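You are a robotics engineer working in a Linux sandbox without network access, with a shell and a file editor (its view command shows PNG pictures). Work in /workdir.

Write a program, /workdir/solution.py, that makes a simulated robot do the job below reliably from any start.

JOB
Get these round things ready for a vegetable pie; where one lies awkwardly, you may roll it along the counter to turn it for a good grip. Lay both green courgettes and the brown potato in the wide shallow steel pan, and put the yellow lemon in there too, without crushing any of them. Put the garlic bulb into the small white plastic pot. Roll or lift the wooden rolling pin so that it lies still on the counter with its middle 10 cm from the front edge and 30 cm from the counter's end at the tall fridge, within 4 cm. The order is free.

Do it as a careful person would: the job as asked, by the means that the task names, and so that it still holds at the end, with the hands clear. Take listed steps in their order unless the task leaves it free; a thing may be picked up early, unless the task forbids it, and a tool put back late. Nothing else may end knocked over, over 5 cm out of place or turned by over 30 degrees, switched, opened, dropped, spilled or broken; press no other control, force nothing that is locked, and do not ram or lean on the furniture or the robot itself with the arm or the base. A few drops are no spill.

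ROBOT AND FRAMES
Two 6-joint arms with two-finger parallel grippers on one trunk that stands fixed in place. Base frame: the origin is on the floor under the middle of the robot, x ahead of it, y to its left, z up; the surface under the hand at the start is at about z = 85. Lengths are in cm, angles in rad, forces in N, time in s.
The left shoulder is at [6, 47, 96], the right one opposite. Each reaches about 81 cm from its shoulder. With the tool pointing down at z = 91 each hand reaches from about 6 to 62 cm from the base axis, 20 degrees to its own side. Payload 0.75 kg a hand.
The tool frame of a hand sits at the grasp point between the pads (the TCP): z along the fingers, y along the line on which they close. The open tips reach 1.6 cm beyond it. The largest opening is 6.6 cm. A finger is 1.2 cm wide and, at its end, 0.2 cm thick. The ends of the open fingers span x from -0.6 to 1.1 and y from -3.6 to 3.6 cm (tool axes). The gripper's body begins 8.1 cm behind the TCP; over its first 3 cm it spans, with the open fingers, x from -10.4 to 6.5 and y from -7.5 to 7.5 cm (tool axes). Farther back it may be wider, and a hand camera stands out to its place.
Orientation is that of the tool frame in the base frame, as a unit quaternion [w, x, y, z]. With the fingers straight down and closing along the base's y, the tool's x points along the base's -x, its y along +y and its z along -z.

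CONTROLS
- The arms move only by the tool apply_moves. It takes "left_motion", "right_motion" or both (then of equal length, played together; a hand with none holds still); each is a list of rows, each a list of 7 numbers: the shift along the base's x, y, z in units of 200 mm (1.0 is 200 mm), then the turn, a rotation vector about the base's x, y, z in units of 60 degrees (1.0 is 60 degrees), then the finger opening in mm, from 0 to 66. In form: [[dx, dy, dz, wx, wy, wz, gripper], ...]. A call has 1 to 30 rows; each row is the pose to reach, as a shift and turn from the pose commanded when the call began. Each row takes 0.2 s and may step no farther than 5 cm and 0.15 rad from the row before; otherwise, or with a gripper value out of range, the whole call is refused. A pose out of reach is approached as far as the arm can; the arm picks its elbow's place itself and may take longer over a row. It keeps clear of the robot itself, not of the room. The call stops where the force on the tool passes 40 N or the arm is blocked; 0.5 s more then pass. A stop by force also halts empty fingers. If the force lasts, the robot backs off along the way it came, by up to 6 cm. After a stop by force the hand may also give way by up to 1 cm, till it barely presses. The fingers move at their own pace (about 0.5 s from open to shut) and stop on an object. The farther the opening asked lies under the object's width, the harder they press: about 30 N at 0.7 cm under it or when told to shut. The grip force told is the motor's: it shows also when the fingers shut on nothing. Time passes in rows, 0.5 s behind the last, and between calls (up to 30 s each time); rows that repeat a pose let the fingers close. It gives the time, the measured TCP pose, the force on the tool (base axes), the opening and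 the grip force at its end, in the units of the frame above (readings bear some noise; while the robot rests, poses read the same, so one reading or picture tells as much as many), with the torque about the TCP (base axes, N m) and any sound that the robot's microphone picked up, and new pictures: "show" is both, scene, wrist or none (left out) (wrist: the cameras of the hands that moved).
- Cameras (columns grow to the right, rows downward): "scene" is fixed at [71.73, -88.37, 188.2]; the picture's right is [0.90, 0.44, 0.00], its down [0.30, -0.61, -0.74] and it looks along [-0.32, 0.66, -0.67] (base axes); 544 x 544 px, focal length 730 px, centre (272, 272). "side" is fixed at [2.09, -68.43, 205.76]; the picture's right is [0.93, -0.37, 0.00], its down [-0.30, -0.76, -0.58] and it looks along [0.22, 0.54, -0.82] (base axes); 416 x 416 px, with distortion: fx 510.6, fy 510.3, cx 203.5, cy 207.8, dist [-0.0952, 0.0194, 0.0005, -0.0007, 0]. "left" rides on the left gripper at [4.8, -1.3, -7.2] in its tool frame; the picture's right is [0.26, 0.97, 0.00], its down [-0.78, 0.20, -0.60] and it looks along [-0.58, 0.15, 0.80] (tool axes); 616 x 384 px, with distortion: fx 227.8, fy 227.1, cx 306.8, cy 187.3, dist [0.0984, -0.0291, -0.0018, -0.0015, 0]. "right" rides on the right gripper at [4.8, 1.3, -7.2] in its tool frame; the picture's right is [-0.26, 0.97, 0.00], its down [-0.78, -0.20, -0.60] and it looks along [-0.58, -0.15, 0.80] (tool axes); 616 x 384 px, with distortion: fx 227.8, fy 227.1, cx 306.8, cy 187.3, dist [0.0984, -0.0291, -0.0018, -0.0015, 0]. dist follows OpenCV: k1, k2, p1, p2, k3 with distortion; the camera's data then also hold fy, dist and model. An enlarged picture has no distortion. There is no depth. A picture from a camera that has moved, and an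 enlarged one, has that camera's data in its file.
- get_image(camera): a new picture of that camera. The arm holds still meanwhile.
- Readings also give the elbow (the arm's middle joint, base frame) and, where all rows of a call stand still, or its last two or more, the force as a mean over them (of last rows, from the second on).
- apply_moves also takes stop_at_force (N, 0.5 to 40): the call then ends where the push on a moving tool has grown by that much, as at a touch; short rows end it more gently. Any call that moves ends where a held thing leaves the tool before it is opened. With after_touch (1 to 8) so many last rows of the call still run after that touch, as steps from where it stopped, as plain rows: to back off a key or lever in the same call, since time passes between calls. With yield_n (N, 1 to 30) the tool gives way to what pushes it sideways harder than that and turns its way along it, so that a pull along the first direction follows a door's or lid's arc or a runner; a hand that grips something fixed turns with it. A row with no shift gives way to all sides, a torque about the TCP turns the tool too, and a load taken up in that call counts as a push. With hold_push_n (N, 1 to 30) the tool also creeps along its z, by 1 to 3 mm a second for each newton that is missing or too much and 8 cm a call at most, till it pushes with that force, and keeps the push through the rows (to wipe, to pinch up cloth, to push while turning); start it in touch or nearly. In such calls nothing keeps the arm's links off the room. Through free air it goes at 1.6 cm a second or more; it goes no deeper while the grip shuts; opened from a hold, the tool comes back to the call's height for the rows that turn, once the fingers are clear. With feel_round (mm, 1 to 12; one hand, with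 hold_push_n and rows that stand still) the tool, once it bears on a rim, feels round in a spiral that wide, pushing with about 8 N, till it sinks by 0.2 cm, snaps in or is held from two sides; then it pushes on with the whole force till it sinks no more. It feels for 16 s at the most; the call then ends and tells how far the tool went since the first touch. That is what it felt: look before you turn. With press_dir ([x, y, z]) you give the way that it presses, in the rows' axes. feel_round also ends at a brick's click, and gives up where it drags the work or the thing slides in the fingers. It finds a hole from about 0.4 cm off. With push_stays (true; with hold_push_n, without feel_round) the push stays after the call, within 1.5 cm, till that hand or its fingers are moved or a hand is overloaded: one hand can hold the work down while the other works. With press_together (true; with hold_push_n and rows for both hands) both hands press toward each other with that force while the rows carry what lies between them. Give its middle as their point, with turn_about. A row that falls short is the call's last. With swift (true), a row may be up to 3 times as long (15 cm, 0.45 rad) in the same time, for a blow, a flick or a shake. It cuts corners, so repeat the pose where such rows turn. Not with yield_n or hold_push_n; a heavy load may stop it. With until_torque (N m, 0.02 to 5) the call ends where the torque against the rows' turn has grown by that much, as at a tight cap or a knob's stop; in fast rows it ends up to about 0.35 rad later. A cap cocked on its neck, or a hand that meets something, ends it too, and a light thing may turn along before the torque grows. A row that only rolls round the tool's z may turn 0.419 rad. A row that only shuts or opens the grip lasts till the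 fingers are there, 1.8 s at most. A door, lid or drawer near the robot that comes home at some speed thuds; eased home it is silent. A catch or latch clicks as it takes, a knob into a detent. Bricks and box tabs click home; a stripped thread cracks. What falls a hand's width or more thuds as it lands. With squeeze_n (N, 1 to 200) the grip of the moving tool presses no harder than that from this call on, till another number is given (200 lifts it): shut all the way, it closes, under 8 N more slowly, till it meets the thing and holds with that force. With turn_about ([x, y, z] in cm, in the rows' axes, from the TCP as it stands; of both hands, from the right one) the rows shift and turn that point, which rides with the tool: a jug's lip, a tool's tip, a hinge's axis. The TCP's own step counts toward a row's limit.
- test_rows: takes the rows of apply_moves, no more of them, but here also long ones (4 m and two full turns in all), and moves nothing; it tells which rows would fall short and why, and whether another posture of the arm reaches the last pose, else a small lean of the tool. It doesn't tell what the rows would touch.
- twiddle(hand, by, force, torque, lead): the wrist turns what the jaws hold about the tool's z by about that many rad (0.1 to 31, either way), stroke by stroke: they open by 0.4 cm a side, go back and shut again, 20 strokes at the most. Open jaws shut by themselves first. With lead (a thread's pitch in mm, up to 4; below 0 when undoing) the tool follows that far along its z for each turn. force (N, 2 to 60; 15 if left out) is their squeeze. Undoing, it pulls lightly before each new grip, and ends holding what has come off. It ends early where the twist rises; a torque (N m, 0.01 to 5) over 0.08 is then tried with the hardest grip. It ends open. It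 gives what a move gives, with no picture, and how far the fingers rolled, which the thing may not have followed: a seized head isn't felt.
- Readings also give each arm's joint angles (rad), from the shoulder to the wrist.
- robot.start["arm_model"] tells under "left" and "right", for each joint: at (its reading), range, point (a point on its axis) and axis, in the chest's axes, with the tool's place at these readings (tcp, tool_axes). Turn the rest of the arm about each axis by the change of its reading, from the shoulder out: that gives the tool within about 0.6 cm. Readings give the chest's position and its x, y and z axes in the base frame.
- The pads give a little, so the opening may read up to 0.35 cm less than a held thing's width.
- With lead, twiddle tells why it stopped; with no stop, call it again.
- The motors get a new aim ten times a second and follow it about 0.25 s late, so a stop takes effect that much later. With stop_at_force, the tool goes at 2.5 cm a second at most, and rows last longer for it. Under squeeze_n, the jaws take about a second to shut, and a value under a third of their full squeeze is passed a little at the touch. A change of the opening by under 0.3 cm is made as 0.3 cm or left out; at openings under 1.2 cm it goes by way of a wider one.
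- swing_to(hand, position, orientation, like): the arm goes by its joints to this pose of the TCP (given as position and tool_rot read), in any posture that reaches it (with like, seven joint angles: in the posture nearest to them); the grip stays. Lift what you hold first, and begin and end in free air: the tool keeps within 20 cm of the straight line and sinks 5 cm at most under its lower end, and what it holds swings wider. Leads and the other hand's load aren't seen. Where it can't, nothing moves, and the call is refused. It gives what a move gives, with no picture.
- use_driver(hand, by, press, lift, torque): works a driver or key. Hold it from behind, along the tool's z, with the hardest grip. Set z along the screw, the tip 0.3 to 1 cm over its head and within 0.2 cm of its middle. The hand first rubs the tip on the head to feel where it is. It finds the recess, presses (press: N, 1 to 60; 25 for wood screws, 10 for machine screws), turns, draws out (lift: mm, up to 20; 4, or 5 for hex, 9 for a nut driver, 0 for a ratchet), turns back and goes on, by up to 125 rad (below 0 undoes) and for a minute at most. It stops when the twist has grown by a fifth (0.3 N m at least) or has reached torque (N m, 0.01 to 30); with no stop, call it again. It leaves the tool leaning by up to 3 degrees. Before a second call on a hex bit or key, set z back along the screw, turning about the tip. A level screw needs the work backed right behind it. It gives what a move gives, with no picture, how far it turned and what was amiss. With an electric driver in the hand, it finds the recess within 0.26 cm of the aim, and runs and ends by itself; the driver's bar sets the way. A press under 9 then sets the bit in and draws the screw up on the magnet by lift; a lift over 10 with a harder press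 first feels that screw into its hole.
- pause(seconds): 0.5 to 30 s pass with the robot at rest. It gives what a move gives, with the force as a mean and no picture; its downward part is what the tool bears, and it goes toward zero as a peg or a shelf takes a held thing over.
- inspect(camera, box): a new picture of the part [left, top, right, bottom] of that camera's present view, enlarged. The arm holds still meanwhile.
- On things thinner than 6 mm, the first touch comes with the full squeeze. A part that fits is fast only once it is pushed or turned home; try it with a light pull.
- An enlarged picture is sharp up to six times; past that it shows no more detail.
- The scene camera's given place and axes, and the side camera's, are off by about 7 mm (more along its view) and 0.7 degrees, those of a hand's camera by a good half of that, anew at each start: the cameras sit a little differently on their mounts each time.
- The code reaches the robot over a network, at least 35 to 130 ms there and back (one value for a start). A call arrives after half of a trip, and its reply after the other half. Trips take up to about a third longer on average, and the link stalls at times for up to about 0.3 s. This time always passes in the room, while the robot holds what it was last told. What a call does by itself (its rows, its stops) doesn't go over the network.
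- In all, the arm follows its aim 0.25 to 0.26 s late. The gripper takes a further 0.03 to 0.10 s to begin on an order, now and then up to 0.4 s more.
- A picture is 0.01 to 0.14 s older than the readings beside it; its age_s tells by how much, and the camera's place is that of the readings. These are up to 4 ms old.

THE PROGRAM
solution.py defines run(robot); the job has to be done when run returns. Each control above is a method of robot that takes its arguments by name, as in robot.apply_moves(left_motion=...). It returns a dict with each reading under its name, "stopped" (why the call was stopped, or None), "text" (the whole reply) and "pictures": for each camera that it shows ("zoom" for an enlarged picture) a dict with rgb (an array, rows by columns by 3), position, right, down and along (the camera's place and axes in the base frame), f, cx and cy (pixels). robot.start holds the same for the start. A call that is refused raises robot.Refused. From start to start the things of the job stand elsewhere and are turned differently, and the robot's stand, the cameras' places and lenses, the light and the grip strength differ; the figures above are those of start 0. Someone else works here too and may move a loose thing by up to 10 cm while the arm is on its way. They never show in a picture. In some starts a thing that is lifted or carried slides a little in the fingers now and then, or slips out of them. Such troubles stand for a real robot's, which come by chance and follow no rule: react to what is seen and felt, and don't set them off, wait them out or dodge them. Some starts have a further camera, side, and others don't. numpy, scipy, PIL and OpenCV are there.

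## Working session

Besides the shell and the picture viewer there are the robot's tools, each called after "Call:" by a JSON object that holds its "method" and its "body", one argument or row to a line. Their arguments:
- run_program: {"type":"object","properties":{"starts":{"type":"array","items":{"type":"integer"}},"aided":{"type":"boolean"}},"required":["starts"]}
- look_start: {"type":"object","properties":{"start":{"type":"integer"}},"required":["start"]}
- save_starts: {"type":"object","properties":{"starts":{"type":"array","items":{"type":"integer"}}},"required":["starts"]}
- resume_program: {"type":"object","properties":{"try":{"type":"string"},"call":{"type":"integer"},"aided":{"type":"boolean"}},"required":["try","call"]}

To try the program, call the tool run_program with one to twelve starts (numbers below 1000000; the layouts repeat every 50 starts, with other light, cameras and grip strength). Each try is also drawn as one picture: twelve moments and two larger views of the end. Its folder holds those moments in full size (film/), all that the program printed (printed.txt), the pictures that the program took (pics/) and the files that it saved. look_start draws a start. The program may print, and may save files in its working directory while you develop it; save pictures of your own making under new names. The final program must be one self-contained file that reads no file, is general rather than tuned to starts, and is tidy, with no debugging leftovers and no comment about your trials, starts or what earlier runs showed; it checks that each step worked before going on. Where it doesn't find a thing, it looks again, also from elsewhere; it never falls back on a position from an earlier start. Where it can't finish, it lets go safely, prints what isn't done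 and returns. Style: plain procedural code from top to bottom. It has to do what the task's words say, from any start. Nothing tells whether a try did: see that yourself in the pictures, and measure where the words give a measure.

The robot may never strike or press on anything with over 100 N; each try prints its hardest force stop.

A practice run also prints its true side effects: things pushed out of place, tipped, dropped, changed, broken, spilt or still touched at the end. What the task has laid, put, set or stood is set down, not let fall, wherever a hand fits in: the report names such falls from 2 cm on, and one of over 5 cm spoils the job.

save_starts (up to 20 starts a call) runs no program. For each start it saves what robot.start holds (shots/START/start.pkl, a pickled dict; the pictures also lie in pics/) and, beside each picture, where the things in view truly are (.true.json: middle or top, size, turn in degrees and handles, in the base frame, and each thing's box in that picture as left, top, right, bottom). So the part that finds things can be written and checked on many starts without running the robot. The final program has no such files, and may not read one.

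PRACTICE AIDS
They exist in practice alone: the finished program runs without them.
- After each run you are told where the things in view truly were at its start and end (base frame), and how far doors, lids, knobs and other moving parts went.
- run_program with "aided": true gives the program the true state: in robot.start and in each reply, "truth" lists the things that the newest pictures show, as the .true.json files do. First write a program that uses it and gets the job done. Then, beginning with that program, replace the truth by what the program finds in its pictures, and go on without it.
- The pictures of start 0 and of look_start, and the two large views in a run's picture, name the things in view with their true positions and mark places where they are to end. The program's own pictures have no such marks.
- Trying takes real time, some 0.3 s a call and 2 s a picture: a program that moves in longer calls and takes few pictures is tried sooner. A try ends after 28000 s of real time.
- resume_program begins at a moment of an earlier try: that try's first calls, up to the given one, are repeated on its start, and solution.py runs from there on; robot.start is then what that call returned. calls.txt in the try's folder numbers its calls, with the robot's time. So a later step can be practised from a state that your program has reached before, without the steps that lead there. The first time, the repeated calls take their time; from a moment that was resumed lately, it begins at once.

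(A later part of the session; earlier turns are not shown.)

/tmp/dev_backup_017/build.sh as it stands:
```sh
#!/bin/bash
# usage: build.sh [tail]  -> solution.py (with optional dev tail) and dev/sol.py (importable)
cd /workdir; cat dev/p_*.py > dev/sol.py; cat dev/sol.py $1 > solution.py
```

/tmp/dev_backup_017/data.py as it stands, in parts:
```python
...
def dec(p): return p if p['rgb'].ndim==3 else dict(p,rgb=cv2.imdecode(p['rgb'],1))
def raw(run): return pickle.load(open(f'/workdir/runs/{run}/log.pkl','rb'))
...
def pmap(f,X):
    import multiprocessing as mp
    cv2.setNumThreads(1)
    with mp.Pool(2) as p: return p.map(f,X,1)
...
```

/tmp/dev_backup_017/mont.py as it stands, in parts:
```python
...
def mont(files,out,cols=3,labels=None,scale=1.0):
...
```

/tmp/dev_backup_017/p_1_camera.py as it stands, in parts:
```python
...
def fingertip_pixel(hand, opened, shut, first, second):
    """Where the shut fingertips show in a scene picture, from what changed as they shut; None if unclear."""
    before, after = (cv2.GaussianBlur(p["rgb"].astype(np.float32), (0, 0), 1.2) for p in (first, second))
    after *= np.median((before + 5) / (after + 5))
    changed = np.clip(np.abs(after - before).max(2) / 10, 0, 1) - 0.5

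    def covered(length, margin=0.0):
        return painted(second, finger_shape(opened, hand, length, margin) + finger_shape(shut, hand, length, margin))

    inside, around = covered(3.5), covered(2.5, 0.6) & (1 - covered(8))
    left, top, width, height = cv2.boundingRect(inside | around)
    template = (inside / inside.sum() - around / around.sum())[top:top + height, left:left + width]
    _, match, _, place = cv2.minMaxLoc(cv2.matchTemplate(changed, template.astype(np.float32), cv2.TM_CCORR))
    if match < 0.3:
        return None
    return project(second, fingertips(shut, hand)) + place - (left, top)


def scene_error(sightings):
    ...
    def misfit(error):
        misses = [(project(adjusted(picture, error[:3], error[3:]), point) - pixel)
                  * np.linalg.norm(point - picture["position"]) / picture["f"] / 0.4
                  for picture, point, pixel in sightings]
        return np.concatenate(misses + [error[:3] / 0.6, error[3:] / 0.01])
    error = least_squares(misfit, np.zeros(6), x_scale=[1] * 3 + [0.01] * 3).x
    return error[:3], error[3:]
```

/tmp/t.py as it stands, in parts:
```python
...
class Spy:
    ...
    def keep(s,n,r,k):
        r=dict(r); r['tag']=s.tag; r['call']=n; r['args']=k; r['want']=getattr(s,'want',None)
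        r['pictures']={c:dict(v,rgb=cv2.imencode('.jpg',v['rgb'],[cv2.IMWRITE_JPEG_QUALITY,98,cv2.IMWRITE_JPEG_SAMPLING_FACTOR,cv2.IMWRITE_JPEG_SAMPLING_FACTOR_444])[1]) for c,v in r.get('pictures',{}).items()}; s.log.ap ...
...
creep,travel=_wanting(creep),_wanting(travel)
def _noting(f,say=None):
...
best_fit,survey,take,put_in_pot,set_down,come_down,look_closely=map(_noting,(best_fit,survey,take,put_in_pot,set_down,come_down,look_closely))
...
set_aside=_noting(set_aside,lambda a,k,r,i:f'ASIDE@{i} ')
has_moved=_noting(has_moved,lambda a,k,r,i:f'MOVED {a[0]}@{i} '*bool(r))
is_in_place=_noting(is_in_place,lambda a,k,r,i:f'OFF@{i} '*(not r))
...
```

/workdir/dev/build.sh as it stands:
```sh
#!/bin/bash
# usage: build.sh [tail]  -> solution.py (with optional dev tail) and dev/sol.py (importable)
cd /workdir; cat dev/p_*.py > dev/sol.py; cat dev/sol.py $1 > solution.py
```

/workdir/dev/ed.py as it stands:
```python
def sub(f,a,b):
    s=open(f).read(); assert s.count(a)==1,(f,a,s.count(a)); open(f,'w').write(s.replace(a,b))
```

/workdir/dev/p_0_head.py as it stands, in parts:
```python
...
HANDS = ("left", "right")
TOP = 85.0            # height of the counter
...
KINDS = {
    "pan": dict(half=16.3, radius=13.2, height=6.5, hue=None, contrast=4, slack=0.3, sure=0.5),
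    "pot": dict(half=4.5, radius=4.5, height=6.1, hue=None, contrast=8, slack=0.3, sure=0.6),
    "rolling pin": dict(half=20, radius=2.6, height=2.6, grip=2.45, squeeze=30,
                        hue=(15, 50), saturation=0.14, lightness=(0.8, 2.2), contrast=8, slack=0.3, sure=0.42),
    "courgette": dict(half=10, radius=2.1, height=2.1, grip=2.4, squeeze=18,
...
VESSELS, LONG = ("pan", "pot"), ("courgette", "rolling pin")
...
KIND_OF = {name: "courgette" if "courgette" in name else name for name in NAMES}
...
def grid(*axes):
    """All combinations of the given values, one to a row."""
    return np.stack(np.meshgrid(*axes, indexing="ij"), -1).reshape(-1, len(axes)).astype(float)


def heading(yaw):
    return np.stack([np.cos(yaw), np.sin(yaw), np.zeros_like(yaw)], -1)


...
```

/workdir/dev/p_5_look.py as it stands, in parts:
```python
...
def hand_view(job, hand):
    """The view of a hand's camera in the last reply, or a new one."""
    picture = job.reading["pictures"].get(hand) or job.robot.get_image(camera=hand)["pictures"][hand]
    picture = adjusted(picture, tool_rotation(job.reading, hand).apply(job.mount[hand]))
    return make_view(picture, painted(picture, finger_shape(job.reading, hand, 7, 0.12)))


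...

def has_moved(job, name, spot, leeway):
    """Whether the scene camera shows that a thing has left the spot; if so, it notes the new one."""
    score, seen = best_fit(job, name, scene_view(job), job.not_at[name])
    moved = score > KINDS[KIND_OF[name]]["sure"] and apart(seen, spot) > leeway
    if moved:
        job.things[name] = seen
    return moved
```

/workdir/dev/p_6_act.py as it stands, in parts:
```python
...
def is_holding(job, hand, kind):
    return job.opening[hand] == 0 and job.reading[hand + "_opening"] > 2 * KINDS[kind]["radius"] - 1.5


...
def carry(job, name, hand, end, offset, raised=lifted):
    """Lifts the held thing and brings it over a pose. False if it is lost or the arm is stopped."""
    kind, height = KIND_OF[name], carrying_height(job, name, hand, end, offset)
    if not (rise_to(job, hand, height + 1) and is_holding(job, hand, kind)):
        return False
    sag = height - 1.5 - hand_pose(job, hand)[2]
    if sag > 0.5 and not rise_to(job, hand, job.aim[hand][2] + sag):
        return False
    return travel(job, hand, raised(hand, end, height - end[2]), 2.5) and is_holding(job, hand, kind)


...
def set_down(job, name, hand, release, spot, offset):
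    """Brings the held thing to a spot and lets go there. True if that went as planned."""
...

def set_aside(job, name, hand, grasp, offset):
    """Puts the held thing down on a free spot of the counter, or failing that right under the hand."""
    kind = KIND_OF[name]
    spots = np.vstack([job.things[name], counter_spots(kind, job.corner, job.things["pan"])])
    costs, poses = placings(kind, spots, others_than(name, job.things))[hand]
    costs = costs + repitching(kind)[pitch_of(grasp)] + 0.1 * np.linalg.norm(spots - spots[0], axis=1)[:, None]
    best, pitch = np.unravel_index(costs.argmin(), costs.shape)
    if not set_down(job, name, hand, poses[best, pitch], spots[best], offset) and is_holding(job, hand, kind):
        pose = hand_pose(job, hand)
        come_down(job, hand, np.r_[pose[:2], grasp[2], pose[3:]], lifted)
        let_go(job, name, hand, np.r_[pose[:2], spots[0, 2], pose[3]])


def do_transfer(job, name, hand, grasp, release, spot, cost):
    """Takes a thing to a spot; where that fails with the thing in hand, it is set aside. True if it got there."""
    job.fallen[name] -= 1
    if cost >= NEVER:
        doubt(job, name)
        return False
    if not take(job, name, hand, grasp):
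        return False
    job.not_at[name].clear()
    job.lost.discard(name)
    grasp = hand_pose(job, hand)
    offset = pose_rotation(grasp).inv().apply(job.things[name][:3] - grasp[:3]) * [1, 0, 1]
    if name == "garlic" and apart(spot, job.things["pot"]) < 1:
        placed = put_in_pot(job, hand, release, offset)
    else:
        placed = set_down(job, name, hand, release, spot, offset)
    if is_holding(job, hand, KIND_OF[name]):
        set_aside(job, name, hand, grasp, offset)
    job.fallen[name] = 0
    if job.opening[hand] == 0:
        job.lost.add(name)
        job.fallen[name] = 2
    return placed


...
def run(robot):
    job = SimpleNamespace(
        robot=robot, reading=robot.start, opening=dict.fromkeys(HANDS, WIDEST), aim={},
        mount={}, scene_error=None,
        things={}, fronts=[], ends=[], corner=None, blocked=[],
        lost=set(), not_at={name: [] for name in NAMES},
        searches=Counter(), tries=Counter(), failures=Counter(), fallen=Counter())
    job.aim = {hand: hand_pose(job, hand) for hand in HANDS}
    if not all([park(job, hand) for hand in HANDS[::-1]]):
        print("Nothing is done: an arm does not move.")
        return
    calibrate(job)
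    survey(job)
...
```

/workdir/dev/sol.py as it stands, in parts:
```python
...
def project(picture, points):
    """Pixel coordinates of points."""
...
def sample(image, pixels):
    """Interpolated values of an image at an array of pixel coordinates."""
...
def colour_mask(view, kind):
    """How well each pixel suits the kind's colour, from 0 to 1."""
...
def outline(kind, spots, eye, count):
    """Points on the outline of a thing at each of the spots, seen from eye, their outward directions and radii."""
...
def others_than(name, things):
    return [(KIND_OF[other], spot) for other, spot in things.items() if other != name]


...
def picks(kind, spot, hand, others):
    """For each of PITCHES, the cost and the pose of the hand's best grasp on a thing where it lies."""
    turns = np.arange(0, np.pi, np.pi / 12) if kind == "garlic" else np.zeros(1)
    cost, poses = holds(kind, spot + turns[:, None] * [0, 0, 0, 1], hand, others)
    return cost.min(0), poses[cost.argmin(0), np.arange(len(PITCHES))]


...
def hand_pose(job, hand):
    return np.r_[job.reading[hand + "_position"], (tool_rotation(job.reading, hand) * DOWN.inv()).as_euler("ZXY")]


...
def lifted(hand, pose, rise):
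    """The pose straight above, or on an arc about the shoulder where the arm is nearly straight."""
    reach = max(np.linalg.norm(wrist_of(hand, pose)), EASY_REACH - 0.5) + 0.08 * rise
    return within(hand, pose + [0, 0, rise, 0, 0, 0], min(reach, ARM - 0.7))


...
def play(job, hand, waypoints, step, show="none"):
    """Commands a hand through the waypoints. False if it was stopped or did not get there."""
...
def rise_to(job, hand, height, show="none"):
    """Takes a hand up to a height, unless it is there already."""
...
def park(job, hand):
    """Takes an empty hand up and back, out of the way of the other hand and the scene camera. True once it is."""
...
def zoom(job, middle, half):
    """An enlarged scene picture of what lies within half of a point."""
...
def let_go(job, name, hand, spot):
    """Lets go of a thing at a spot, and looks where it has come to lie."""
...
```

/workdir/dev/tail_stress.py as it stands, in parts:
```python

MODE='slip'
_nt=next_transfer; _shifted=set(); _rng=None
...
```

View /workdir/dev/a.jpg

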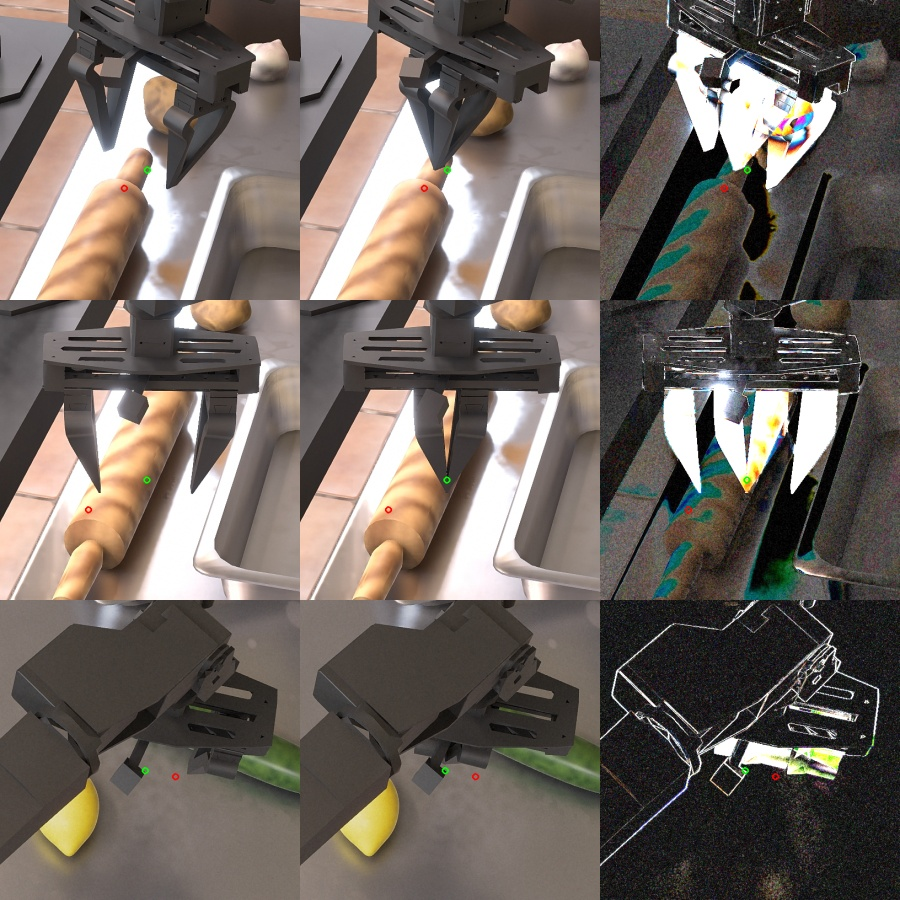

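```bash
cd /workdir/dev; export OMP_NUM_THREADS=1; python3 - <<'E'
from ed import sub
sub('p_1_camera.py','''    after *= np.median((before + 5) / (after + 5))
    changed = np.clip(np.abs(after - before).max(2) / 10, 0, 1) - 0.5
''','''    after *= np.median((before + 5) / (after + 5))
    changed = np.clip(np.abs(np.minimum(after, 225) - np.minimum(before, 225)).max(2) / 10, 0, 1) - 0.5
''')
sub('p_1_camera.py','''        return np.concatenate(misses + [error[:3] / 0.6, error[3:] / 0.01])
''','''        misses = [miss / (1 + miss @ miss / 6) ** 0.4 for miss in misses]
        return np.concatenate(misses + [error[:3] / 0.6, error[3:] / 0.01])
''')
E
./build.sh dev/tail_log.py; python3 t_cal2.py 2>&1 | tail -7 | cut -c1-250
```

```text
[0.44 0.62 0.86] [1.17 2.33 3.11]
019_start314 0.86 [0.37 0.2 ] res [[0.0, 0.3], [0.2, 0.0], [-0.3, -0.3], [-0.1, -0.1]] true [[0.3, 0.2], [0.4, 0.1], [0.0, -0.1], [0.1, 0.1]]
020_start317 0.83 [-0.32  0.71] res [[0.0, 0.4], [0.1, 0.1], [-0.1, -0.3], [-0.1, -0.2]] true [[-0.2, -0.1], [-0.2, -0.3], [-0.3, -0.6], [-0.4, -0.6]]
020_start318 0.72 [ 0.18 -0.68] res [[-0.2, -0.1], [-0.3, 0.1], [0.1, 0.0], [0.3, 0.2]] true [[-0.2, 0.3], [-0.3, 0.5], [0.2, 0.6], [0.4, 0.7]]
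019_start307 0.6 [-0.06 -0.5 ] res [[0.1, -0.1], [-0.0, 0.1], [-2.2, -1.2], [0.0, 0.1]] true [[0.1, 0.3], [0.1, 0.4], [-2.1, -1.1], [0.2, 0.3]]
020_start316 0.59 [-0.26  0.44] res [[-0.2, 0.1], [-0.2, -0.5], [0.2, 0.0], [0.5, 0.6]] true [[-0.4, -0.4], [-0.4, -0.8], [0.2, -0.1], [0.4, 0.4]]
018_start163 0.54 [ 0.29 -0.25] res [[-0.2, 0.1], [0.0, -0.1], [-0.0, -0.0], [0.2, 0.1]] true [[0.1, 0.1], [0.3, -0.1], [0.3, 0.1], [0.5, 0.2]]
```

```bash
cd /workdir/dev; export OMP_NUM_THREADS=1; cat > t_open.py <<'E'
from data import *
import glob
runs=sorted(os.path.basename(d) for p in sys.argv[1].split(',') for d in glob.glob(f'/workdir/runs/{p}_start*'))
def one(run):
    L=raw(run); out=[]
    for j,r in enumerate(L):
        for n in r.get('notes',[]):
            if n['f']=='take' and n['result']:
                name,h=n['args'][:2]; ops=[r[h+'_opening']]
                for q in L[j+1:j+14]:
                    if q['call']!='apply_moves': continue
                    if q['args'][h+'_motion'][0][6]>0: break
                    ops.append(q[h+'_opening'])
                if min(ops[:4])<ops[0]-.09: out.append(f"{name[:3]}@{j} {np.round(ops[:5],2).tolist()}")
    return run,out
for run,out in pmap(one,runs):
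    if out: print(run[:3],run[9:],*out)
E
python3 t_open.py 019,020,022 | cut -c1-260 | head -30
```

```text
019 306 lem@56 [4.92, 4.82, 4.82, 4.82, 4.82]
019 311 lem@57 [4.9, 4.9, 4.79, 4.79, 4.79]
020 313 gar@143 [4.64, 4.63, 4.49, 4.47, 4.47]
020 315 gar@39 [4.58, 4.58, 4.43, 4.43, 4.43] lem@138 [4.94, 4.85, 4.85, 4.83, 4.83]
022 352 sec@133 [3.79, 3.74, 3.74, 3.67, 3.67]
022 358 sec@79 [3.6, 3.17, 3.24, 3.17, 3.24]
022 360 lem@82 [4.94, 4.83, 4.83, 4.83, 4.83]
022 363 sec@127 [3.69, 3.67, 3.67, 3.59, 3.59]
```

```bash
cd /workdir/dev; export OMP_NUM_THREADS=1; cat > tail_tilt.py <<'E'

_pose_on=pose_on; DELTA=[0.]
def pose_on(kind,spot,like,opening,offset=None):
    p=_pose_on(kind,spot,like,opening,offset)
    if offset is None: p[:3]+=DELTA[0]*heading(p[3])
    return p
def next_transfer(*a): raise StopIteration
_survey=survey; JOB=[]
def survey(job): JOB[:]=[job]; _survey(job)
_run0=_run
def _run(robot):
    try: _run0(robot)
    except StopIteration: pass
    job=JOB[0]; rng=np.random.default_rng(int(abs(robot.start['left_position'][0])*100))
    plan=[(n,0,200) for n in('lemon','potato','garlic')]+[('rolling pin',d,200) for d in(0,1.5,-1.5,3,-3)]+[('first courgette',d,s) for s in(18,200) for d in(2,-2,3.5,-3.5)]+[('second courgette',4.5*rng.choice([-1,1]),14)]
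    for name,d,sq in plan:
        kind=KIND_OF[name]; others=others_than(name,job.things)
        c,hand,pose=min(((c[i],h,p[i]) for h in HANDS for c,p in [picks(kind,job.things[name],h,others)] for i in range(len(c))),key=lambda t:t[0])
        DELTA[0]=d; KINDS[kind]['squeeze']=sq
        if take(job,name,hand,pose):
            grasp=hand_pose(job,hand); f=job.reading[hand+'_finger_force']; ops=[job.reading[hand+'_opening']]
            for up in ((4,) if kind not in LONG else (0.6,5,9) if name[:3]!='sec' else (5,9,12,17)):
                robot.tag=f'{name}|{d}|{sq}|{up}|{grasp[5]}'; rise_to(job,hand,grasp[2]+up+1,'wrist'); robot.tag=''; ops.append(job.reading[hand+'_opening'])
            zoom(job,hand_pose(job,hand)[:3],22); robot.log[-1]['tag']=f'zoom|{name}|{d}|{sq}'
            if name[:3]=='sec':
                away=-np.sign(-d)*heading(grasp[3]); above=np.r_[grasp[:3]-11*away,grasp[3:]]
                travel(job,hand,lifted(hand,above,17),2.5); left=come_down(job,hand,above,lifted); print('left',round(left,1),end=' ')
                zoom(job,hand_pose(job,hand)[:3],22); robot.log[-1]['tag']=f'zoom|touch|{d}|{sq}'
                job.aim[hand]=start=hand_pose(job,hand)
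                print(play(job,hand,[np.r_[start[:2]+(grasp-start)[:2]*np.sin(t),grasp[2]+(start-grasp)[2]*np.cos(t),grasp[3:]] for t in(.4,.8,1.2)],1.5),end=' ')
                zoom(job,hand_pose(job,hand)[:3],22); robot.log[-1]['tag']=f'zoom|arc|{d}|{sq}'
            come_down(job,hand,grasp,lifted); let_go(job,name,hand,job.things[name])
            if kind not in LONG or d==2: print(name[:3],f,ops[:2],end='; ')
        else: print('x',end=' ')
        park(job,hand); survey(job)
E
cat tail_log.py tail_tilt.py > /tmp/t.py; ./build.sh /tmp/t.py
```

```text
(no output)
```

Call:
{"method": "run_program", "body": {
  "starts": [358,356,362],
  "aided": true
}}

```text
start 358: the program ran to its end; ended at 677 s after 443 calls; force stops 0; side effects: none; picture: runs/023_start358/film.png
truly, at the start (base frame, cm): courgette middle [55.5, -27.3, 87.1], turned -12.0 degrees; wide steel pan middle [56.2, 4.3, 88.2], turned -88.0 degrees; courgette middle [37.5, 25.4, 87.1], turned -178.0 degrees; unpeeled potato middle [34.6, 35.7, 87.4], turned 138.0 degrees; garlic middle [42.3, 39.0, 87.1], turned -162.0 degrees; deli pot middle [59.5, 34.8, 88.1], turned -164.0 degrees; lemon middle [34.8, -27.0, 87.6], turned -14.0 degrees; rolling pin middle [33.0, 1.7, 87.6], turned -90.0 degrees; cooled counter top top [66.0, -45.0, 85.0], turned -90.0 degrees; mince portion middle [61.0, -63.0, 88.9], turned 67.0 degrees; wiping cloth middle [40.2, -85.1, 85.0], its own corners [[26.3, -74.4, 85.1], [29.2, -98.2, 85.1], [53.2, -95.5, 85.1], [50.3, -71.8, 85.1]], 100% lying open; mince portion middle [61.0, -73.0, 88.9], turned 56.0 degrees; mince portion middle [61.0, -53.0, 88.9], turned -174.0 degrees; prep board middle [66.0, -63.0, 85.9], turned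 -88.0 degrees; mince portion middle [71.0, -63.0, 88.9], turned -101.0 degrees; mince portion middle [71.0, -53.0, 88.9], turned 175.0 degrees
truly, at the end (base frame, cm): courgette middle [55.5, -26.9, 87.1], turned -12.0 degrees; wide steel pan middle [56.2, 4.2, 88.2], turned -88.0 degrees; courgette middle [38.4, 23.5, 86.7], turned 178.0 degrees; unpeeled potato middle [34.5, 35.7, 87.4], turned 138.0 degrees; garlic middle [42.3, 39.1, 87.1], turned -162.0 degrees; deli pot middle [59.5, 34.8, 88.1], turned -164.0 degrees; lemon middle [34.9, -26.9, 87.6], turned -14.0 degrees; rolling pin middle [35.5, 1.6, 87.6], turned -91.0 degrees; cooled counter top top [66.0, -45.0, 85.0], turned -90.0 degrees
truly, parts that move: top cold drawer slides from 0 (shut) to 460 (open) mm: 0 at the start, 0 to 0 on the way, 0 at the end
PAN@30 lem 26.7 [4.85, 4.85]; pot 28.3 [5.57, 5.57]; gar 27.5 [4.7, 4.7]; fir 16.4 [3.55, 3.55]; fir 27.8 [3.48, 3.48]; left 9.5 True

start 356: the program ran to its end; ended at 632 s after 446 calls; force stops 0; side effects: none; picture: runs/023_start356/film.png
truly, at the start (base frame, cm): courgette middle [50.5, -25.6, 87.1], turned 12.0 degrees; wide steel pan middle [53.1, -2.5, 88.2], turned 86.0 degrees; courgette middle [48.0, 19.6, 87.1], turned 0.0 degrees; unpeeled potato middle [30.5, 36.9, 87.4], turned 164.0 degrees; garlic middle [40.6, 35.7, 87.1], turned -64.0 degrees; deli pot middle [50.7, 31.6, 88.1], turned 166.0 degrees; lemon middle [27.8, -36.1, 87.6], turned 147.0 degrees; rolling pin middle [31.7, -6.6, 87.6], turned 98.0 degrees; cooled counter top top [66.0, -35.0, 85.0], turned -90.0 degrees
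truly, at the end (base frame, cm): courgette middle [49.6, -20.7, 86.7], turned 16.0 degrees; wide steel pan middle [53.6, -2.2, 88.2], turned 94.0 degrees; courgette middle [48.5, 19.1, 87.1], turned 6.0 degrees; unpeeled potato middle [30.8, 37.4, 87.4], turned 166.0 degrees; garlic middle [41.0, 36.4, 87.0], turned -68.0 degrees; deli pot middle [50.7, 31.7, 88.1], turned 166.0 degrees; lemon middle [28.0, -35.9, 87.6], turned 147.0 degrees; rolling pin middle [33.7, -6.4, 87.5], turned 99.0 degrees; cooled counter top top [66.0, -35.0, 85.0], turned -90.0 degrees
truly, parts that move: middle counter door turns from 0 (shut) to 105 (open) degrees: 0 at the start, 0 to 0 on the way, 0 at the end; top cold drawer slides from 0 (shut) to 460 (open) mm: 0 at the start, 0 to 0 on the way, 0 at the end
PAN@30 lem 32.2 [4.73, 4.73]; pot 32.8 [5.54, 5.54]; gar 33.0 [4.51, 4.51]; fir 15.8 [3.59, 3.59]; fir 33.1 [3.67, 3.65]; left 9.7 True

start 362: the program ran to its end; ended at 657 s after 453 calls; force stops 0; side effects: none; picture: runs/023_start362/film.png
truly, at the start (base frame, cm): courgette middle [52.1, -27.3, 87.1], turned -99.0 degrees; wide steel pan middle [53.0, 6.0, 88.2], turned -90.0 degrees; courgette middle [47.0, 36.9, 87.1], turned 95.0 degrees; unpeeled potato middle [32.4, 38.6, 87.4], turned 157.0 degrees; garlic middle [39.2, 50.6, 87.1], turned 62.0 degrees; deli pot middle [61.0, 40.5, 88.1], turned 148.0 degrees; lemon middle [39.9, -25.8, 87.6], turned -19.0 degrees; rolling pin middle [31.1, 7.6, 87.6], turned 88.0 degrees; cooled counter top top [66.0, -40.0, 85.0], turned -90.0 degrees; mince portion middle [61.0, -48.0, 88.9], turned -174.0 degrees; mince portion middle [61.0, -58.0, 88.9], turned 67.0 degrees; burger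 bun middle [73.7, 40.6, 87.1]
truly, at the end (base frame, cm): courgette middle [52.0, -26.9, 87.1], turned -103.0 degrees; wide steel pan middle [53.1, 7.5, 88.2], turned -88.0 degrees; courgette middle [47.1, 36.8, 87.1], turned 94.0 degrees; unpeeled potato middle [32.7, 38.9, 87.4], turned 158.0 degrees; garlic middle [39.1, 50.5, 87.0], turned 60.0 degrees; deli pot middle [61.0, 40.5, 88.1], turned 148.0 degrees; lemon middle [40.1, -25.6, 87.6], turned -19.0 degrees; rolling pin middle [31.3, 7.6, 87.6], turned 91.0 degrees; cooled counter top top [66.0, -40.0, 85.0], turned -90.0 degrees
PAN@30 lem 29.7 [4.77, 4.77]; pot 31.4 [5.57, 5.57]; gar 31.0 [3.87, 3.87]; fir 17.3 [3.62, 3.62]; fir 30.5 [3.58, 3.58]; left 0.2 True
```

```bash
cd /workdir/dev; export OMP_NUM_THREADS=1; python3 - <<'E'
from data import *
ims=[];labs=[]
for s in (358,356,362):
    L=raw(f'023_start{s}'); n=0
    for r in L:
        t=r['tag'].split('|')
        if t[0]=='zoom' and t[1] not in('lemon','potato','garlic'):
            ims.append(cv2.resize(dec(r['pictures']['zoom'])['rgb'][...,::-1],(170,170),interpolation=cv2.INTER_AREA)); labs.append(f'{t[1][:3]} {t[2]} {t[3]}')
mont(ims,'a.jpg',8,labs)
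E
```

```text
(no output)
```

View /workdir/dev/a.jpg

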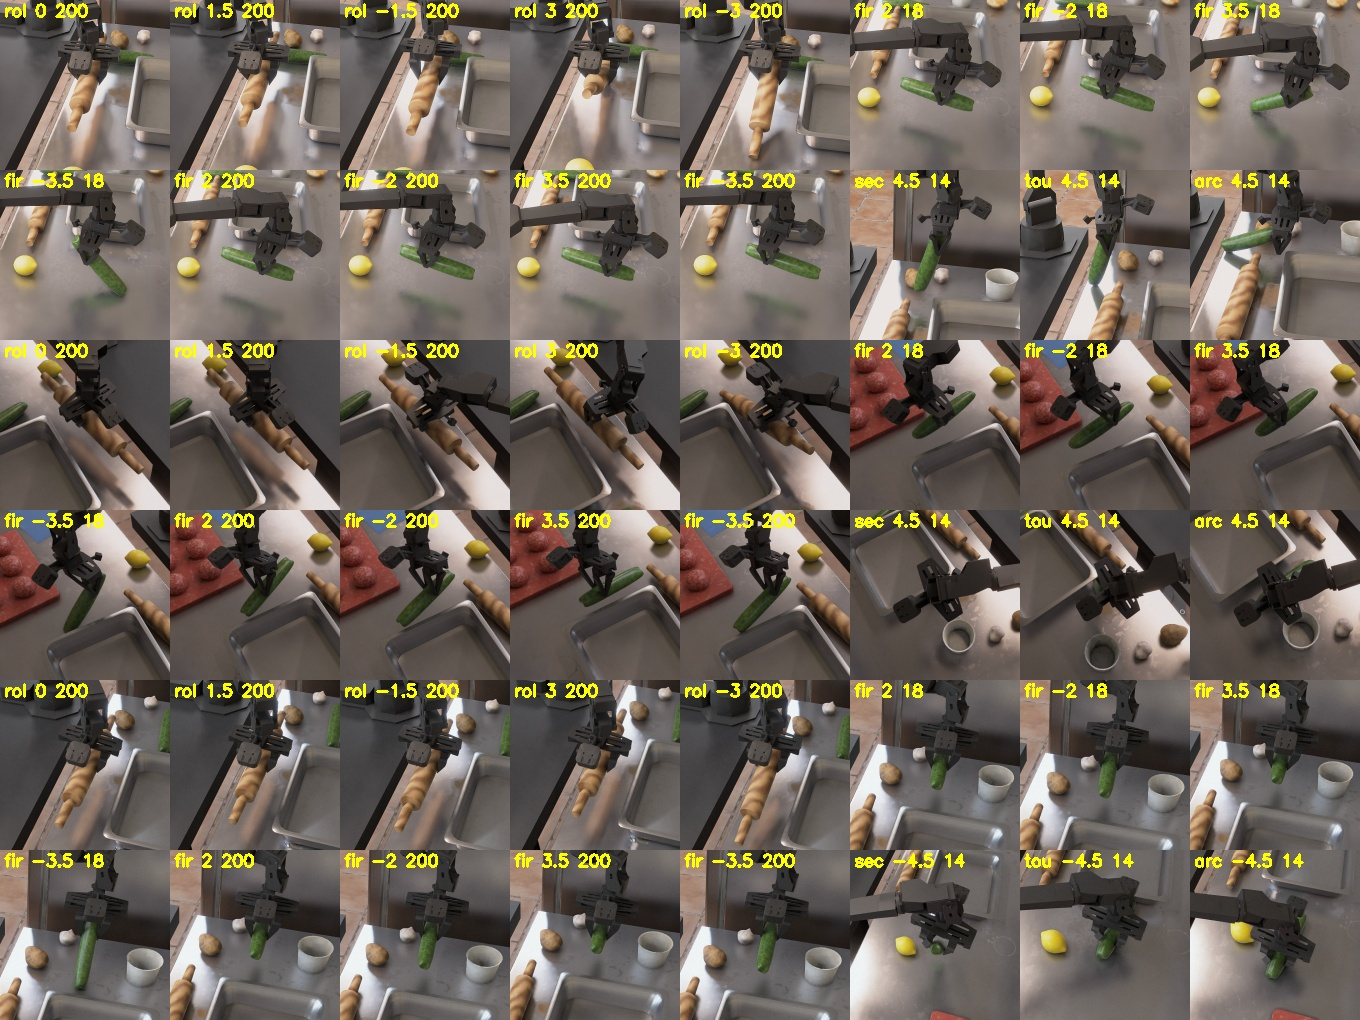

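```bash
cd /workdir/dev; export OMP_NUM_THREADS=1; python3 - <<'E'
from ed import sub
sub('p_5_look.py','''def has_moved(job''','''def droop(job, kind, hand):
    """The angle by which the forward end of a long thing in a hand hangs down, by that hand's camera."""
    view, pose = hand_view(job, hand), hand_pose(job, hand)
    mask, spots, scores = colour_mask(view, kind), grid(np.arange(-4, 5, 2), [-0.3, 0.3], [-0.9, -0.3, 0.3], [0]), {}
    for angle in np.radians(np.arange(-90, 91, 5)):
        axes = Rotation.from_euler("ZXY", [pose[3], pose[4], angle]).as_matrix()
        points, normals, _ = outline(kind, spots, (view["position"] - pose[:3]) @ axes, 90)
        inner, outer = (project(view, pose[:3] + (points + side * normals) @ axes.T) for side in (-0.3, 0.3))
        seen = sample(view["free"], inner) * sample(view["free"], outer)
        contrast = (seen * (sample(mask, inner) - sample(mask, outer))).sum(1) / (seen.sum(1) + 6)
        scores[angle] = contrast.max()
    return max(scores, key=scores.get), scores


def has_moved(job''')
E
./build.sh dev/tail_log.py; cat > t_droop.py <<'E'
from data import *
def one(s):
    L=raw(f'023_start{s}'); out=[]
    for i,r in enumerate(L):
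        t=r['tag'].split('|')
        if len(t)==5 and S.KIND_OF[t[0]] in S.LONG and r['pictures']:
            h=[h for h in S.HANDS if h in r['pictures']][0]; q=dict(r,pictures={h:dec(r['pictures'][h])})
            job=NS(reading=q,mount=L[0]['cal'][1]); a,sc=S.droop(job,S.KIND_OF[t[0]],h)
            out.append((s,t[0][:3],t[1],t[2],t[3],np.degrees(a).round(),sc[a],sc[0.],np.degrees(S.hand_pose(job,h)[5]-float(t[4])).round(),cv2.resize(q['pictures'][h]['rgb'][...,::-1],(154,96),interpolation=cv2.INTER_AREA)))
    return out
if __name__=='__main__':
    R=sum(pmap(one,(358,356,362)),[]); last=None
    for r in R:
        if r[:4]!=last: print('\n' if r[0]!=(last or [0])[0] else ' |',*r[:4][(r[0]==(last or [0])[0]):],':',end=' '); last=r[:4]
        print(f'{r[5]:.0f}({r[6]:.1f})',end=' ')
    Q=[r for r in R if r[4] in('5','9','17') and (abs(r[5])>10 or r[6]<.3)][:50]
    mont([r[-1] for r in Q],'a.jpg',10,[f'{r[1]}{r[2]} {r[4]} {r[5]:.0f}' for r in Q])
E
python3 t_droop.py | cut -c1-900
```

```text
 358 rol 0 200 : -10(0.4) -20(0.4) -20(0.4)  | rol 1.5 200 : -20(0.4) -20(0.4) -35(0.3)  | rol -1.5 200 : 0(0.4) 15(0.3) 0(0.4)  | rol 3 200 : -5(0.4) -10(0.4) -25(0.5)  | rol -3 200 : -5(0.5) -10(0.4) 0(0.4)  | fir 2 18 : 10(0.7) 5(0.7) 5(0.7)  | fir -2 18 : -5(0.7) 5(0.8) 5(0.8)  | fir 3.5 18 : 0(0.7) -10(0.7) -35(0.5)  | fir -3.5 18 : -10(0.7) 10(0.6) 55(0.4)  | fir 2 200 : 10(0.7) 10(0.7) 5(0.7)  | fir -2 200 : -5(0.7) 0(0.8) -5(0.8)  | fir 3.5 200 : 5(0.7) 10(0.7) 5(0.8)  | fir -3.5 200 : 0(0.7) 0(0.6) 0(0.6)  | sec 4.5 14 : -5(0.7) -35(0.6) -50(0.6) -60(0.5) 
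 356 rol 0 200 : 0(0.4) 0(0.4) -10(0.5)  | rol 1.5 200 : 0(0.4) -10(0.4) -10(0.5)  | rol -1.5 200 : 0(0.5) 0(0.6) 0(0.5)  | rol 3 200 : -5(0.6) -15(0.5) -5(0.5)  | rol -3 200 : 0(0.7) 10(0.5) 20(0.3)  | fir 2 18 : 5(0.7) 5(0.7) 5(0.7)  | fir -2 18 : 0(0.8) 0(0.8) 0(0.7)  | fir 3.5 18 : 10(0.7) 5(0.7) 10(0.7)  | fir -3.5 18 : -30(0.7) -5(0.7) 45(0.3)  | fir 2 200 : 10(0.7) 10(0.6) 15(0.5)  | fir -2 200 : -5(0.8) 0(0.8) 5(0.7)  | fir 3.5 200 : 0(0.7) -10(0.7) -10(0.7)  | fir -3.5 200 : -15(0.7) -15(0.7) 0(0.6)  | sec 4.5 14 : -40(0.6) -40(0.7) -55(0.7) -70(0.6) 
 362 rol 0 200 : -15(0.4) -5(0.4) -30(0.2)  | rol 1.5 200 : 5(0.5) 5(0.5) 10(0.3)  | rol -1.5 200 : -10(0.5) 5(0.3) -35(0.3)  | rol 3 200 : 5(0.4) -10(0.4) -35(0.2)  | rol -3 200 : 5(0.7) 15(0.4) 15(0.3)  | fir 2 18 : 10(0.7) -5(0.7) -5(0.7)  | fir -2 18 : 5(0.8) 10(0.8) 10(0.8)  | fir 3.5 18 : 0(0.7) 5(0.7) 5(0.7)  | fir -3.5 18 : -5(0.7) 20(0.7) 85(0.3)  | fir 2 200 : 5(0.8) 10(0.6) 10(0.7)  | fir -2 200 : 10(0.8) 10(0.8) 5(0.7)  | fir 3.5 200 : 10(0.7) 5(0.7) 5(0.7)  | fir -3.5 200 : 0(0.8) 5(0.7) 5(0.7)  | sec -4.5 14 : 15(0.7) 45(0.5) 65(0.3) 55(0.3) 
```

View /workdir/dev/a.jpg

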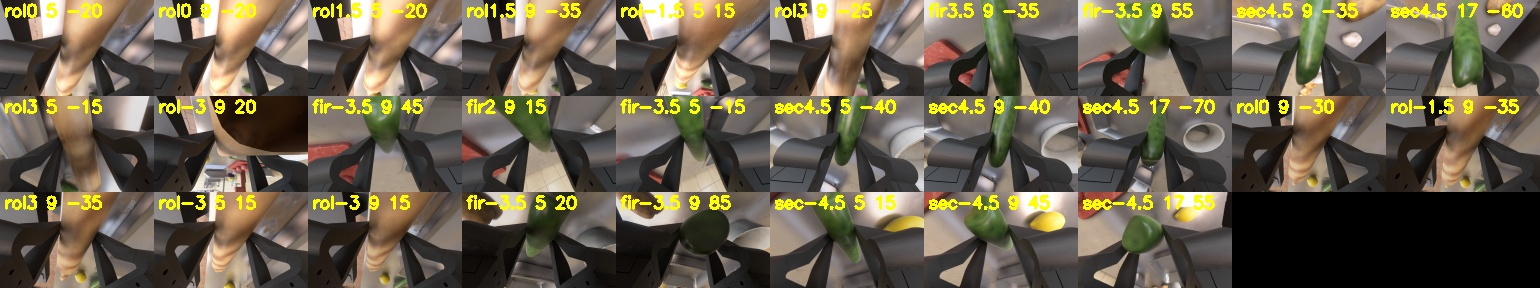

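```bash
cd /workdir/dev; export OMP_NUM_THREADS=1; python3 - <<'E' | cut -c1-700
from data import *
def one(s):
    L=raw(f'023_start{s}'); out=[]
    for i,r in enumerate(L):
        t=r['tag'].split('|')
        if len(t)==5 and S.KIND_OF[t[0]]=='courgette' and r['pictures']:
            h=[h for h in S.HANDS if h in r['pictures']][0]; q=dict(r,pictures={h:dec(r['pictures'][h])})
            a,sc=S.droop(NS(reading=q,mount=L[0]['cal'][1]),'courgette',h)
            lv=max(v for k,v in sc.items() if abs(k)<.3); tl=max((v,k) for k,v in sc.items() if abs(k)>.5)
            out.append((round(float(tl[0]-lv),2),int(np.degrees(tl[1])),round(float(lv),2),f'{s}{t[0][0]}{t[1]}/{t[2]}/{t[3]}'))
    return out
R=sorted(sum(map(one,(358,356,362)),[]),reverse=True)
print(len(R)); print(R[:14]); print(R[14:28])
E
```

```text
84
[(0.38, 45, 0.14, '362s-4.5/14/9'), (0.3, 65, 0.05, '362s-4.5/14/12'), (0.27, 55, 0.07, '362s-4.5/14/17'), (0.24, 85, 0.09, '362f-3.5/18/9'), (0.24, -50, 0.38, '358s4.5/14/12'), (0.23, 55, 0.18, '358f-3.5/18/9'), (0.22, -59, 0.31, '358s4.5/14/17'), (0.18, -35, 0.37, '358f3.5/18/9'), (0.16, -40, 0.51, '356s4.5/14/9'), (0.15, -35, 0.47, '358s4.5/14/9'), (0.13, 45, 0.21, '356f-3.5/18/9'), (0.1, -70, 0.48, '356s4.5/14/17'), (0.09, -55, 0.57, '356s4.5/14/12'), (0.06, -29, 0.68, '356f-3.5/18/0.6')]
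[(0.02, -40, 0.56, '356s4.5/14/5'), (-0.12, -29, 0.63, '358f-3.5/200/9'), (-0.12, -35, 0.66, '358f-3.5/18/0.6'), (-0.13, 29, 0.55, '356f2/200/9'), (-0.14, 29, 0.56, '356f-3.5/200/9'), (-0.14, -35, 0.72, '358f-2/18/0.6'), (-0.14, -40, 0.7, '358f3.5/18/5'), (-0.15, -40, 0.64, '358f-3.5/200/5'), (-0.16, -29, 0.73, '358f-2/200/0.6'), (-0.18, 29, 0.63, '362f-3.5/18/5'), (-0.18, -29, 0.69, '356f-3.5/18/5'), (-0.19, -35, 0.67, '362f-3.5/18/0.6'), (-0.2, 29, 0.61, '358f-3.5/18/5'), (-0.2, -29, 0.77, '358f-2/18/5')]
```

```bash
cd /workdir/dev; export OMP_NUM_THREADS=1; python3 - <<'E'
from ed import sub
sub('p_5_look.py','''    """The angle by which the forward end of a long thing in a hand hangs down, by that hand's camera."""
''','''    """The angle by which the forward end of a held courgette has swung down, by the hand's camera; 0 if hardly."""
    if kind != "courgette":
        return 0
''')
sub('p_5_look.py','''        scores[angle] = contrast.max()
    return max(scores, key=scores.get), scores
''','''        scores[angle * (abs(angle) > 0.5), angle] = contrast.max() + 0.04 * (abs(angle) < 0.3)
    return max(scores, key=scores.get)[0]
''')
sub('p_5_look.py','''        scores[angle * (abs(angle) > 0.5), angle] = contrast.max() + 0.04 * (abs(angle) < 0.3)
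    return max(scores, key=scores.get)[0]
''','''        scores[angle] = contrast.max() + 0.04 * (abs(angle) < 0.3)
    angle = max(scores, key=scores.get)
    return angle if abs(angle) > 0.5 else 0
''')
sub('p_6_act.py','''False if it is lost or the arm is stopped."""''','''False if it is lost or droops, or the arm is stopped."""''')
sub('p_6_act.py','''    if sag > 0.5 and not rise_to(job, hand, job.aim[hand][2] + sag):
        return False
    return travel(job, hand, raised(hand, end, height - end[2]), 2.5) and is_holding(job, hand, kind)
''','''    if sag > 0.5 and not rise_to(job, hand, job.aim[hand][2] + sag) or droop(job, kind, hand):
        return False
    if not travel(job, hand, raised(hand, end, height - end[2]), 2.5):
        return False
    return is_holding(job, hand, kind) and not droop(job, kind, hand)
''')
sub('p_6_act.py','''def set_aside(job, name, hand, grasp, offset):
    """Puts the held thing down on a free spot of the counter, or failing that right under the hand."""
    kind = KIND_OF[name]
''','''def lay_back(job, name, hand, grasp):
    """Lays a drooping thing where it was taken: its low end first, then drawing the hand away from that end."""
    rise_to(job, hand, TOP + 22)
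    angle = droop(job, KIND_OF[name], hand)
    low_end = np.sign(angle) * heading(grasp[3])
    over_end = np.r_[grasp[:3] + 11 * (1 - np.cos(angle)) * low_end, grasp[3:]]
    travel(job, hand, lifted(hand, over_end, 19), 2.5)
    come_down(job, hand, over_end, lifted)
    job.aim[hand] = top = hand_pose(job, hand)
    play(job, hand, [np.r_[top[:2] + (grasp - top)[:2] * np.sin(turn), grasp[2] + (top - grasp)[2] * np.cos(turn), grasp[3:]]
                     for turn in (0.4, 0.8, 1.2)], 1.5)
    come_down(job, hand, grasp, lifted)
    let_go(job, name, hand, job.things[name])
    job.balance[name] = np.r_[1.5 * low_end, 0]


def set_aside(job, name, hand, grasp, offset):
    """Puts the held thing down on a free spot of the counter, or failing that right under the hand."""
    kind = KIND_OF[name]
''')
sub('p_6_act.py','''    if not set_down(job, name, hand, poses[best, pitch], spots[best], offset) and is_holding(job, hand, kind):
        pose = hand_pose(job, hand)
''','''    if set_down(job, name, hand, poses[best, pitch], spots[best], offset) or not is_holding(job, hand, kind):
        return
    if droop(job, kind, hand):
        lay_back(job, name, hand, grasp)
    else:
        pose = hand_pose(job, hand)
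''')
sub('p_6_act.py','''    if not take(job, name, hand, grasp):
        return False
    job.not_at''','''    job.things[name] = job.things[name] + job.balance.pop(name, 0)
    if not take(job, name, hand, grasp):
        return False
    job.not_at''')
sub('p_6_act.py','corner=None, blocked=[],','corner=None, blocked=[], balance={},')
sub('tail_log.py',"has_moved=_noting(","lay_back=_noting(lay_back,lambda a,k,r,i:f'BACK@{i} ')\ndroop=_noting(droop,lambda a,k,r,i:f'DROOP{np.degrees(r):.0f}@{i} '*bool(r))\nhas_moved=_noting(")
open('tail_stress.py','a').write('''
_take=take; _off=set()
def take(job,name,hand,grasp):
    if MODE=='off' and 'courg' in name and name not in _off:
        _off.add(name); d=_rng.choice([-1,1])*_rng.uniform(3.3,4.5); print(f'[off {d:.1f}]',end='')
        global pose_on; keep=pose_on
        def pose_on(kind,spot,like,opening,offset=None):
            p=keep(kind,spot,like,opening,offset); p[:3]+=d*heading(p[3]); return p
        try:
            ok=_take(job,name,hand,grasp)
            if ok: job.things[name]=job.things[name]+np.r_[d*heading(hand_pose(job,hand)[3]),0]
            return ok
        finally: pose_on=keep
    return _take(job,name,hand,grasp)
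''')
sub('tail_stress.py',"MODE='slip'","MODE='off'")
E
grep -n "def set_aside" -A22 p_6_act.py; cat tail_log.py tail_stress.py > /tmp/t.py; ./build.sh /tmp/t.py; python3 t_first.py 2>&1 | tail -5 | cut -c1-300
```

```text
191:def set_aside(job, name, hand, grasp, offset):
192-    """Puts the held thing down on a free spot of the counter, or failing that right under the hand."""
193-    kind = KIND_OF[name]
194-    spots = np.vstack([job.things[name], counter_spots(kind, job.corner, job.things["pan"])])
195-    costs, poses = placings(kind, spots, others_than(name, job.things))[hand]
196-    costs = costs + repitching(kind)[pitch_of(grasp)] + 0.1 * np.linalg.norm(spots - spots[0], axis=1)[:, None]
197-    best, pitch = np.unravel_index(costs.argmin(), costs.shape)
198-    if set_down(job, name, hand, poses[best, pitch], spots[best], offset) or not is_holding(job, hand, kind):
199-        return
200-    if droop(job, kind, hand):
201-        lay_back(job, name, hand, grasp)
202-    else:
203-        pose = hand_pose(job, hand)
204-        come_down(job, hand, np.r_[pose[:2], grasp[2], pose[3:]], lifted)
205-        let_go(job, name, hand, np.r_[pose[:2], spots[0, 2], pose[3]])
206-
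207-
208-def do_transfer(job, name, hand, grasp, release, spot, cost):
209-    """Takes a thing to a spot; where that fails with the thing in hand, it is set aside. True if it got there."""
210-    job.fallen[name] -= 1
211-    if cost >= NEVER:
212-        doubt(job, name)
213-        return False
215 | search [] off {} pan [-0.1  0.1  0. ] na6 | search [] off {} pan [-0.1  0.2  0. ] na6 edges [-0.2 -0.2 -0.2 -0.2 -0.1  0.1  0.1]
218 | search [] off {} pan [-0.  -0.5  1.1] na3 | search [] off {} pan [-0.  -0.3  0.1] na3 edges [ 0.6  0.4  0.4  0.4 -1.  -1.5 -1.5]
252 | search [] off {} pan [-0.3  0.2 -0.6] na5 | search [] off {} pan [-0.3  0.2 -0.4] na5 edges [-0.4 -0.4 -0.4 -0.4 -0.3  0.1  0.1]
265 | search [] off {} pan [-0.1 -0.6 -0.3] na6 | search [] off {} pan [-0.1 -1.  -0.5] na6 edges [-0.4 -0.4 -0.4 -0.4  1.   1.1  1. ]
269 | search [('rolling pin', 0.14), ('lemon', 0.05), ('garlic', 0.58)] off {} pan [-0.   0.2  0.6] na2 | search [('rolling pin', 0.14), ('lemon', 0.05), ('garlic', 0.58), ('rolling pin', 0.3)] off {} pan [0.  0.2 0.7] na2 edges [ 0.2  0.2  0.2  0.2 -1.  -0.9 -0.9]
```

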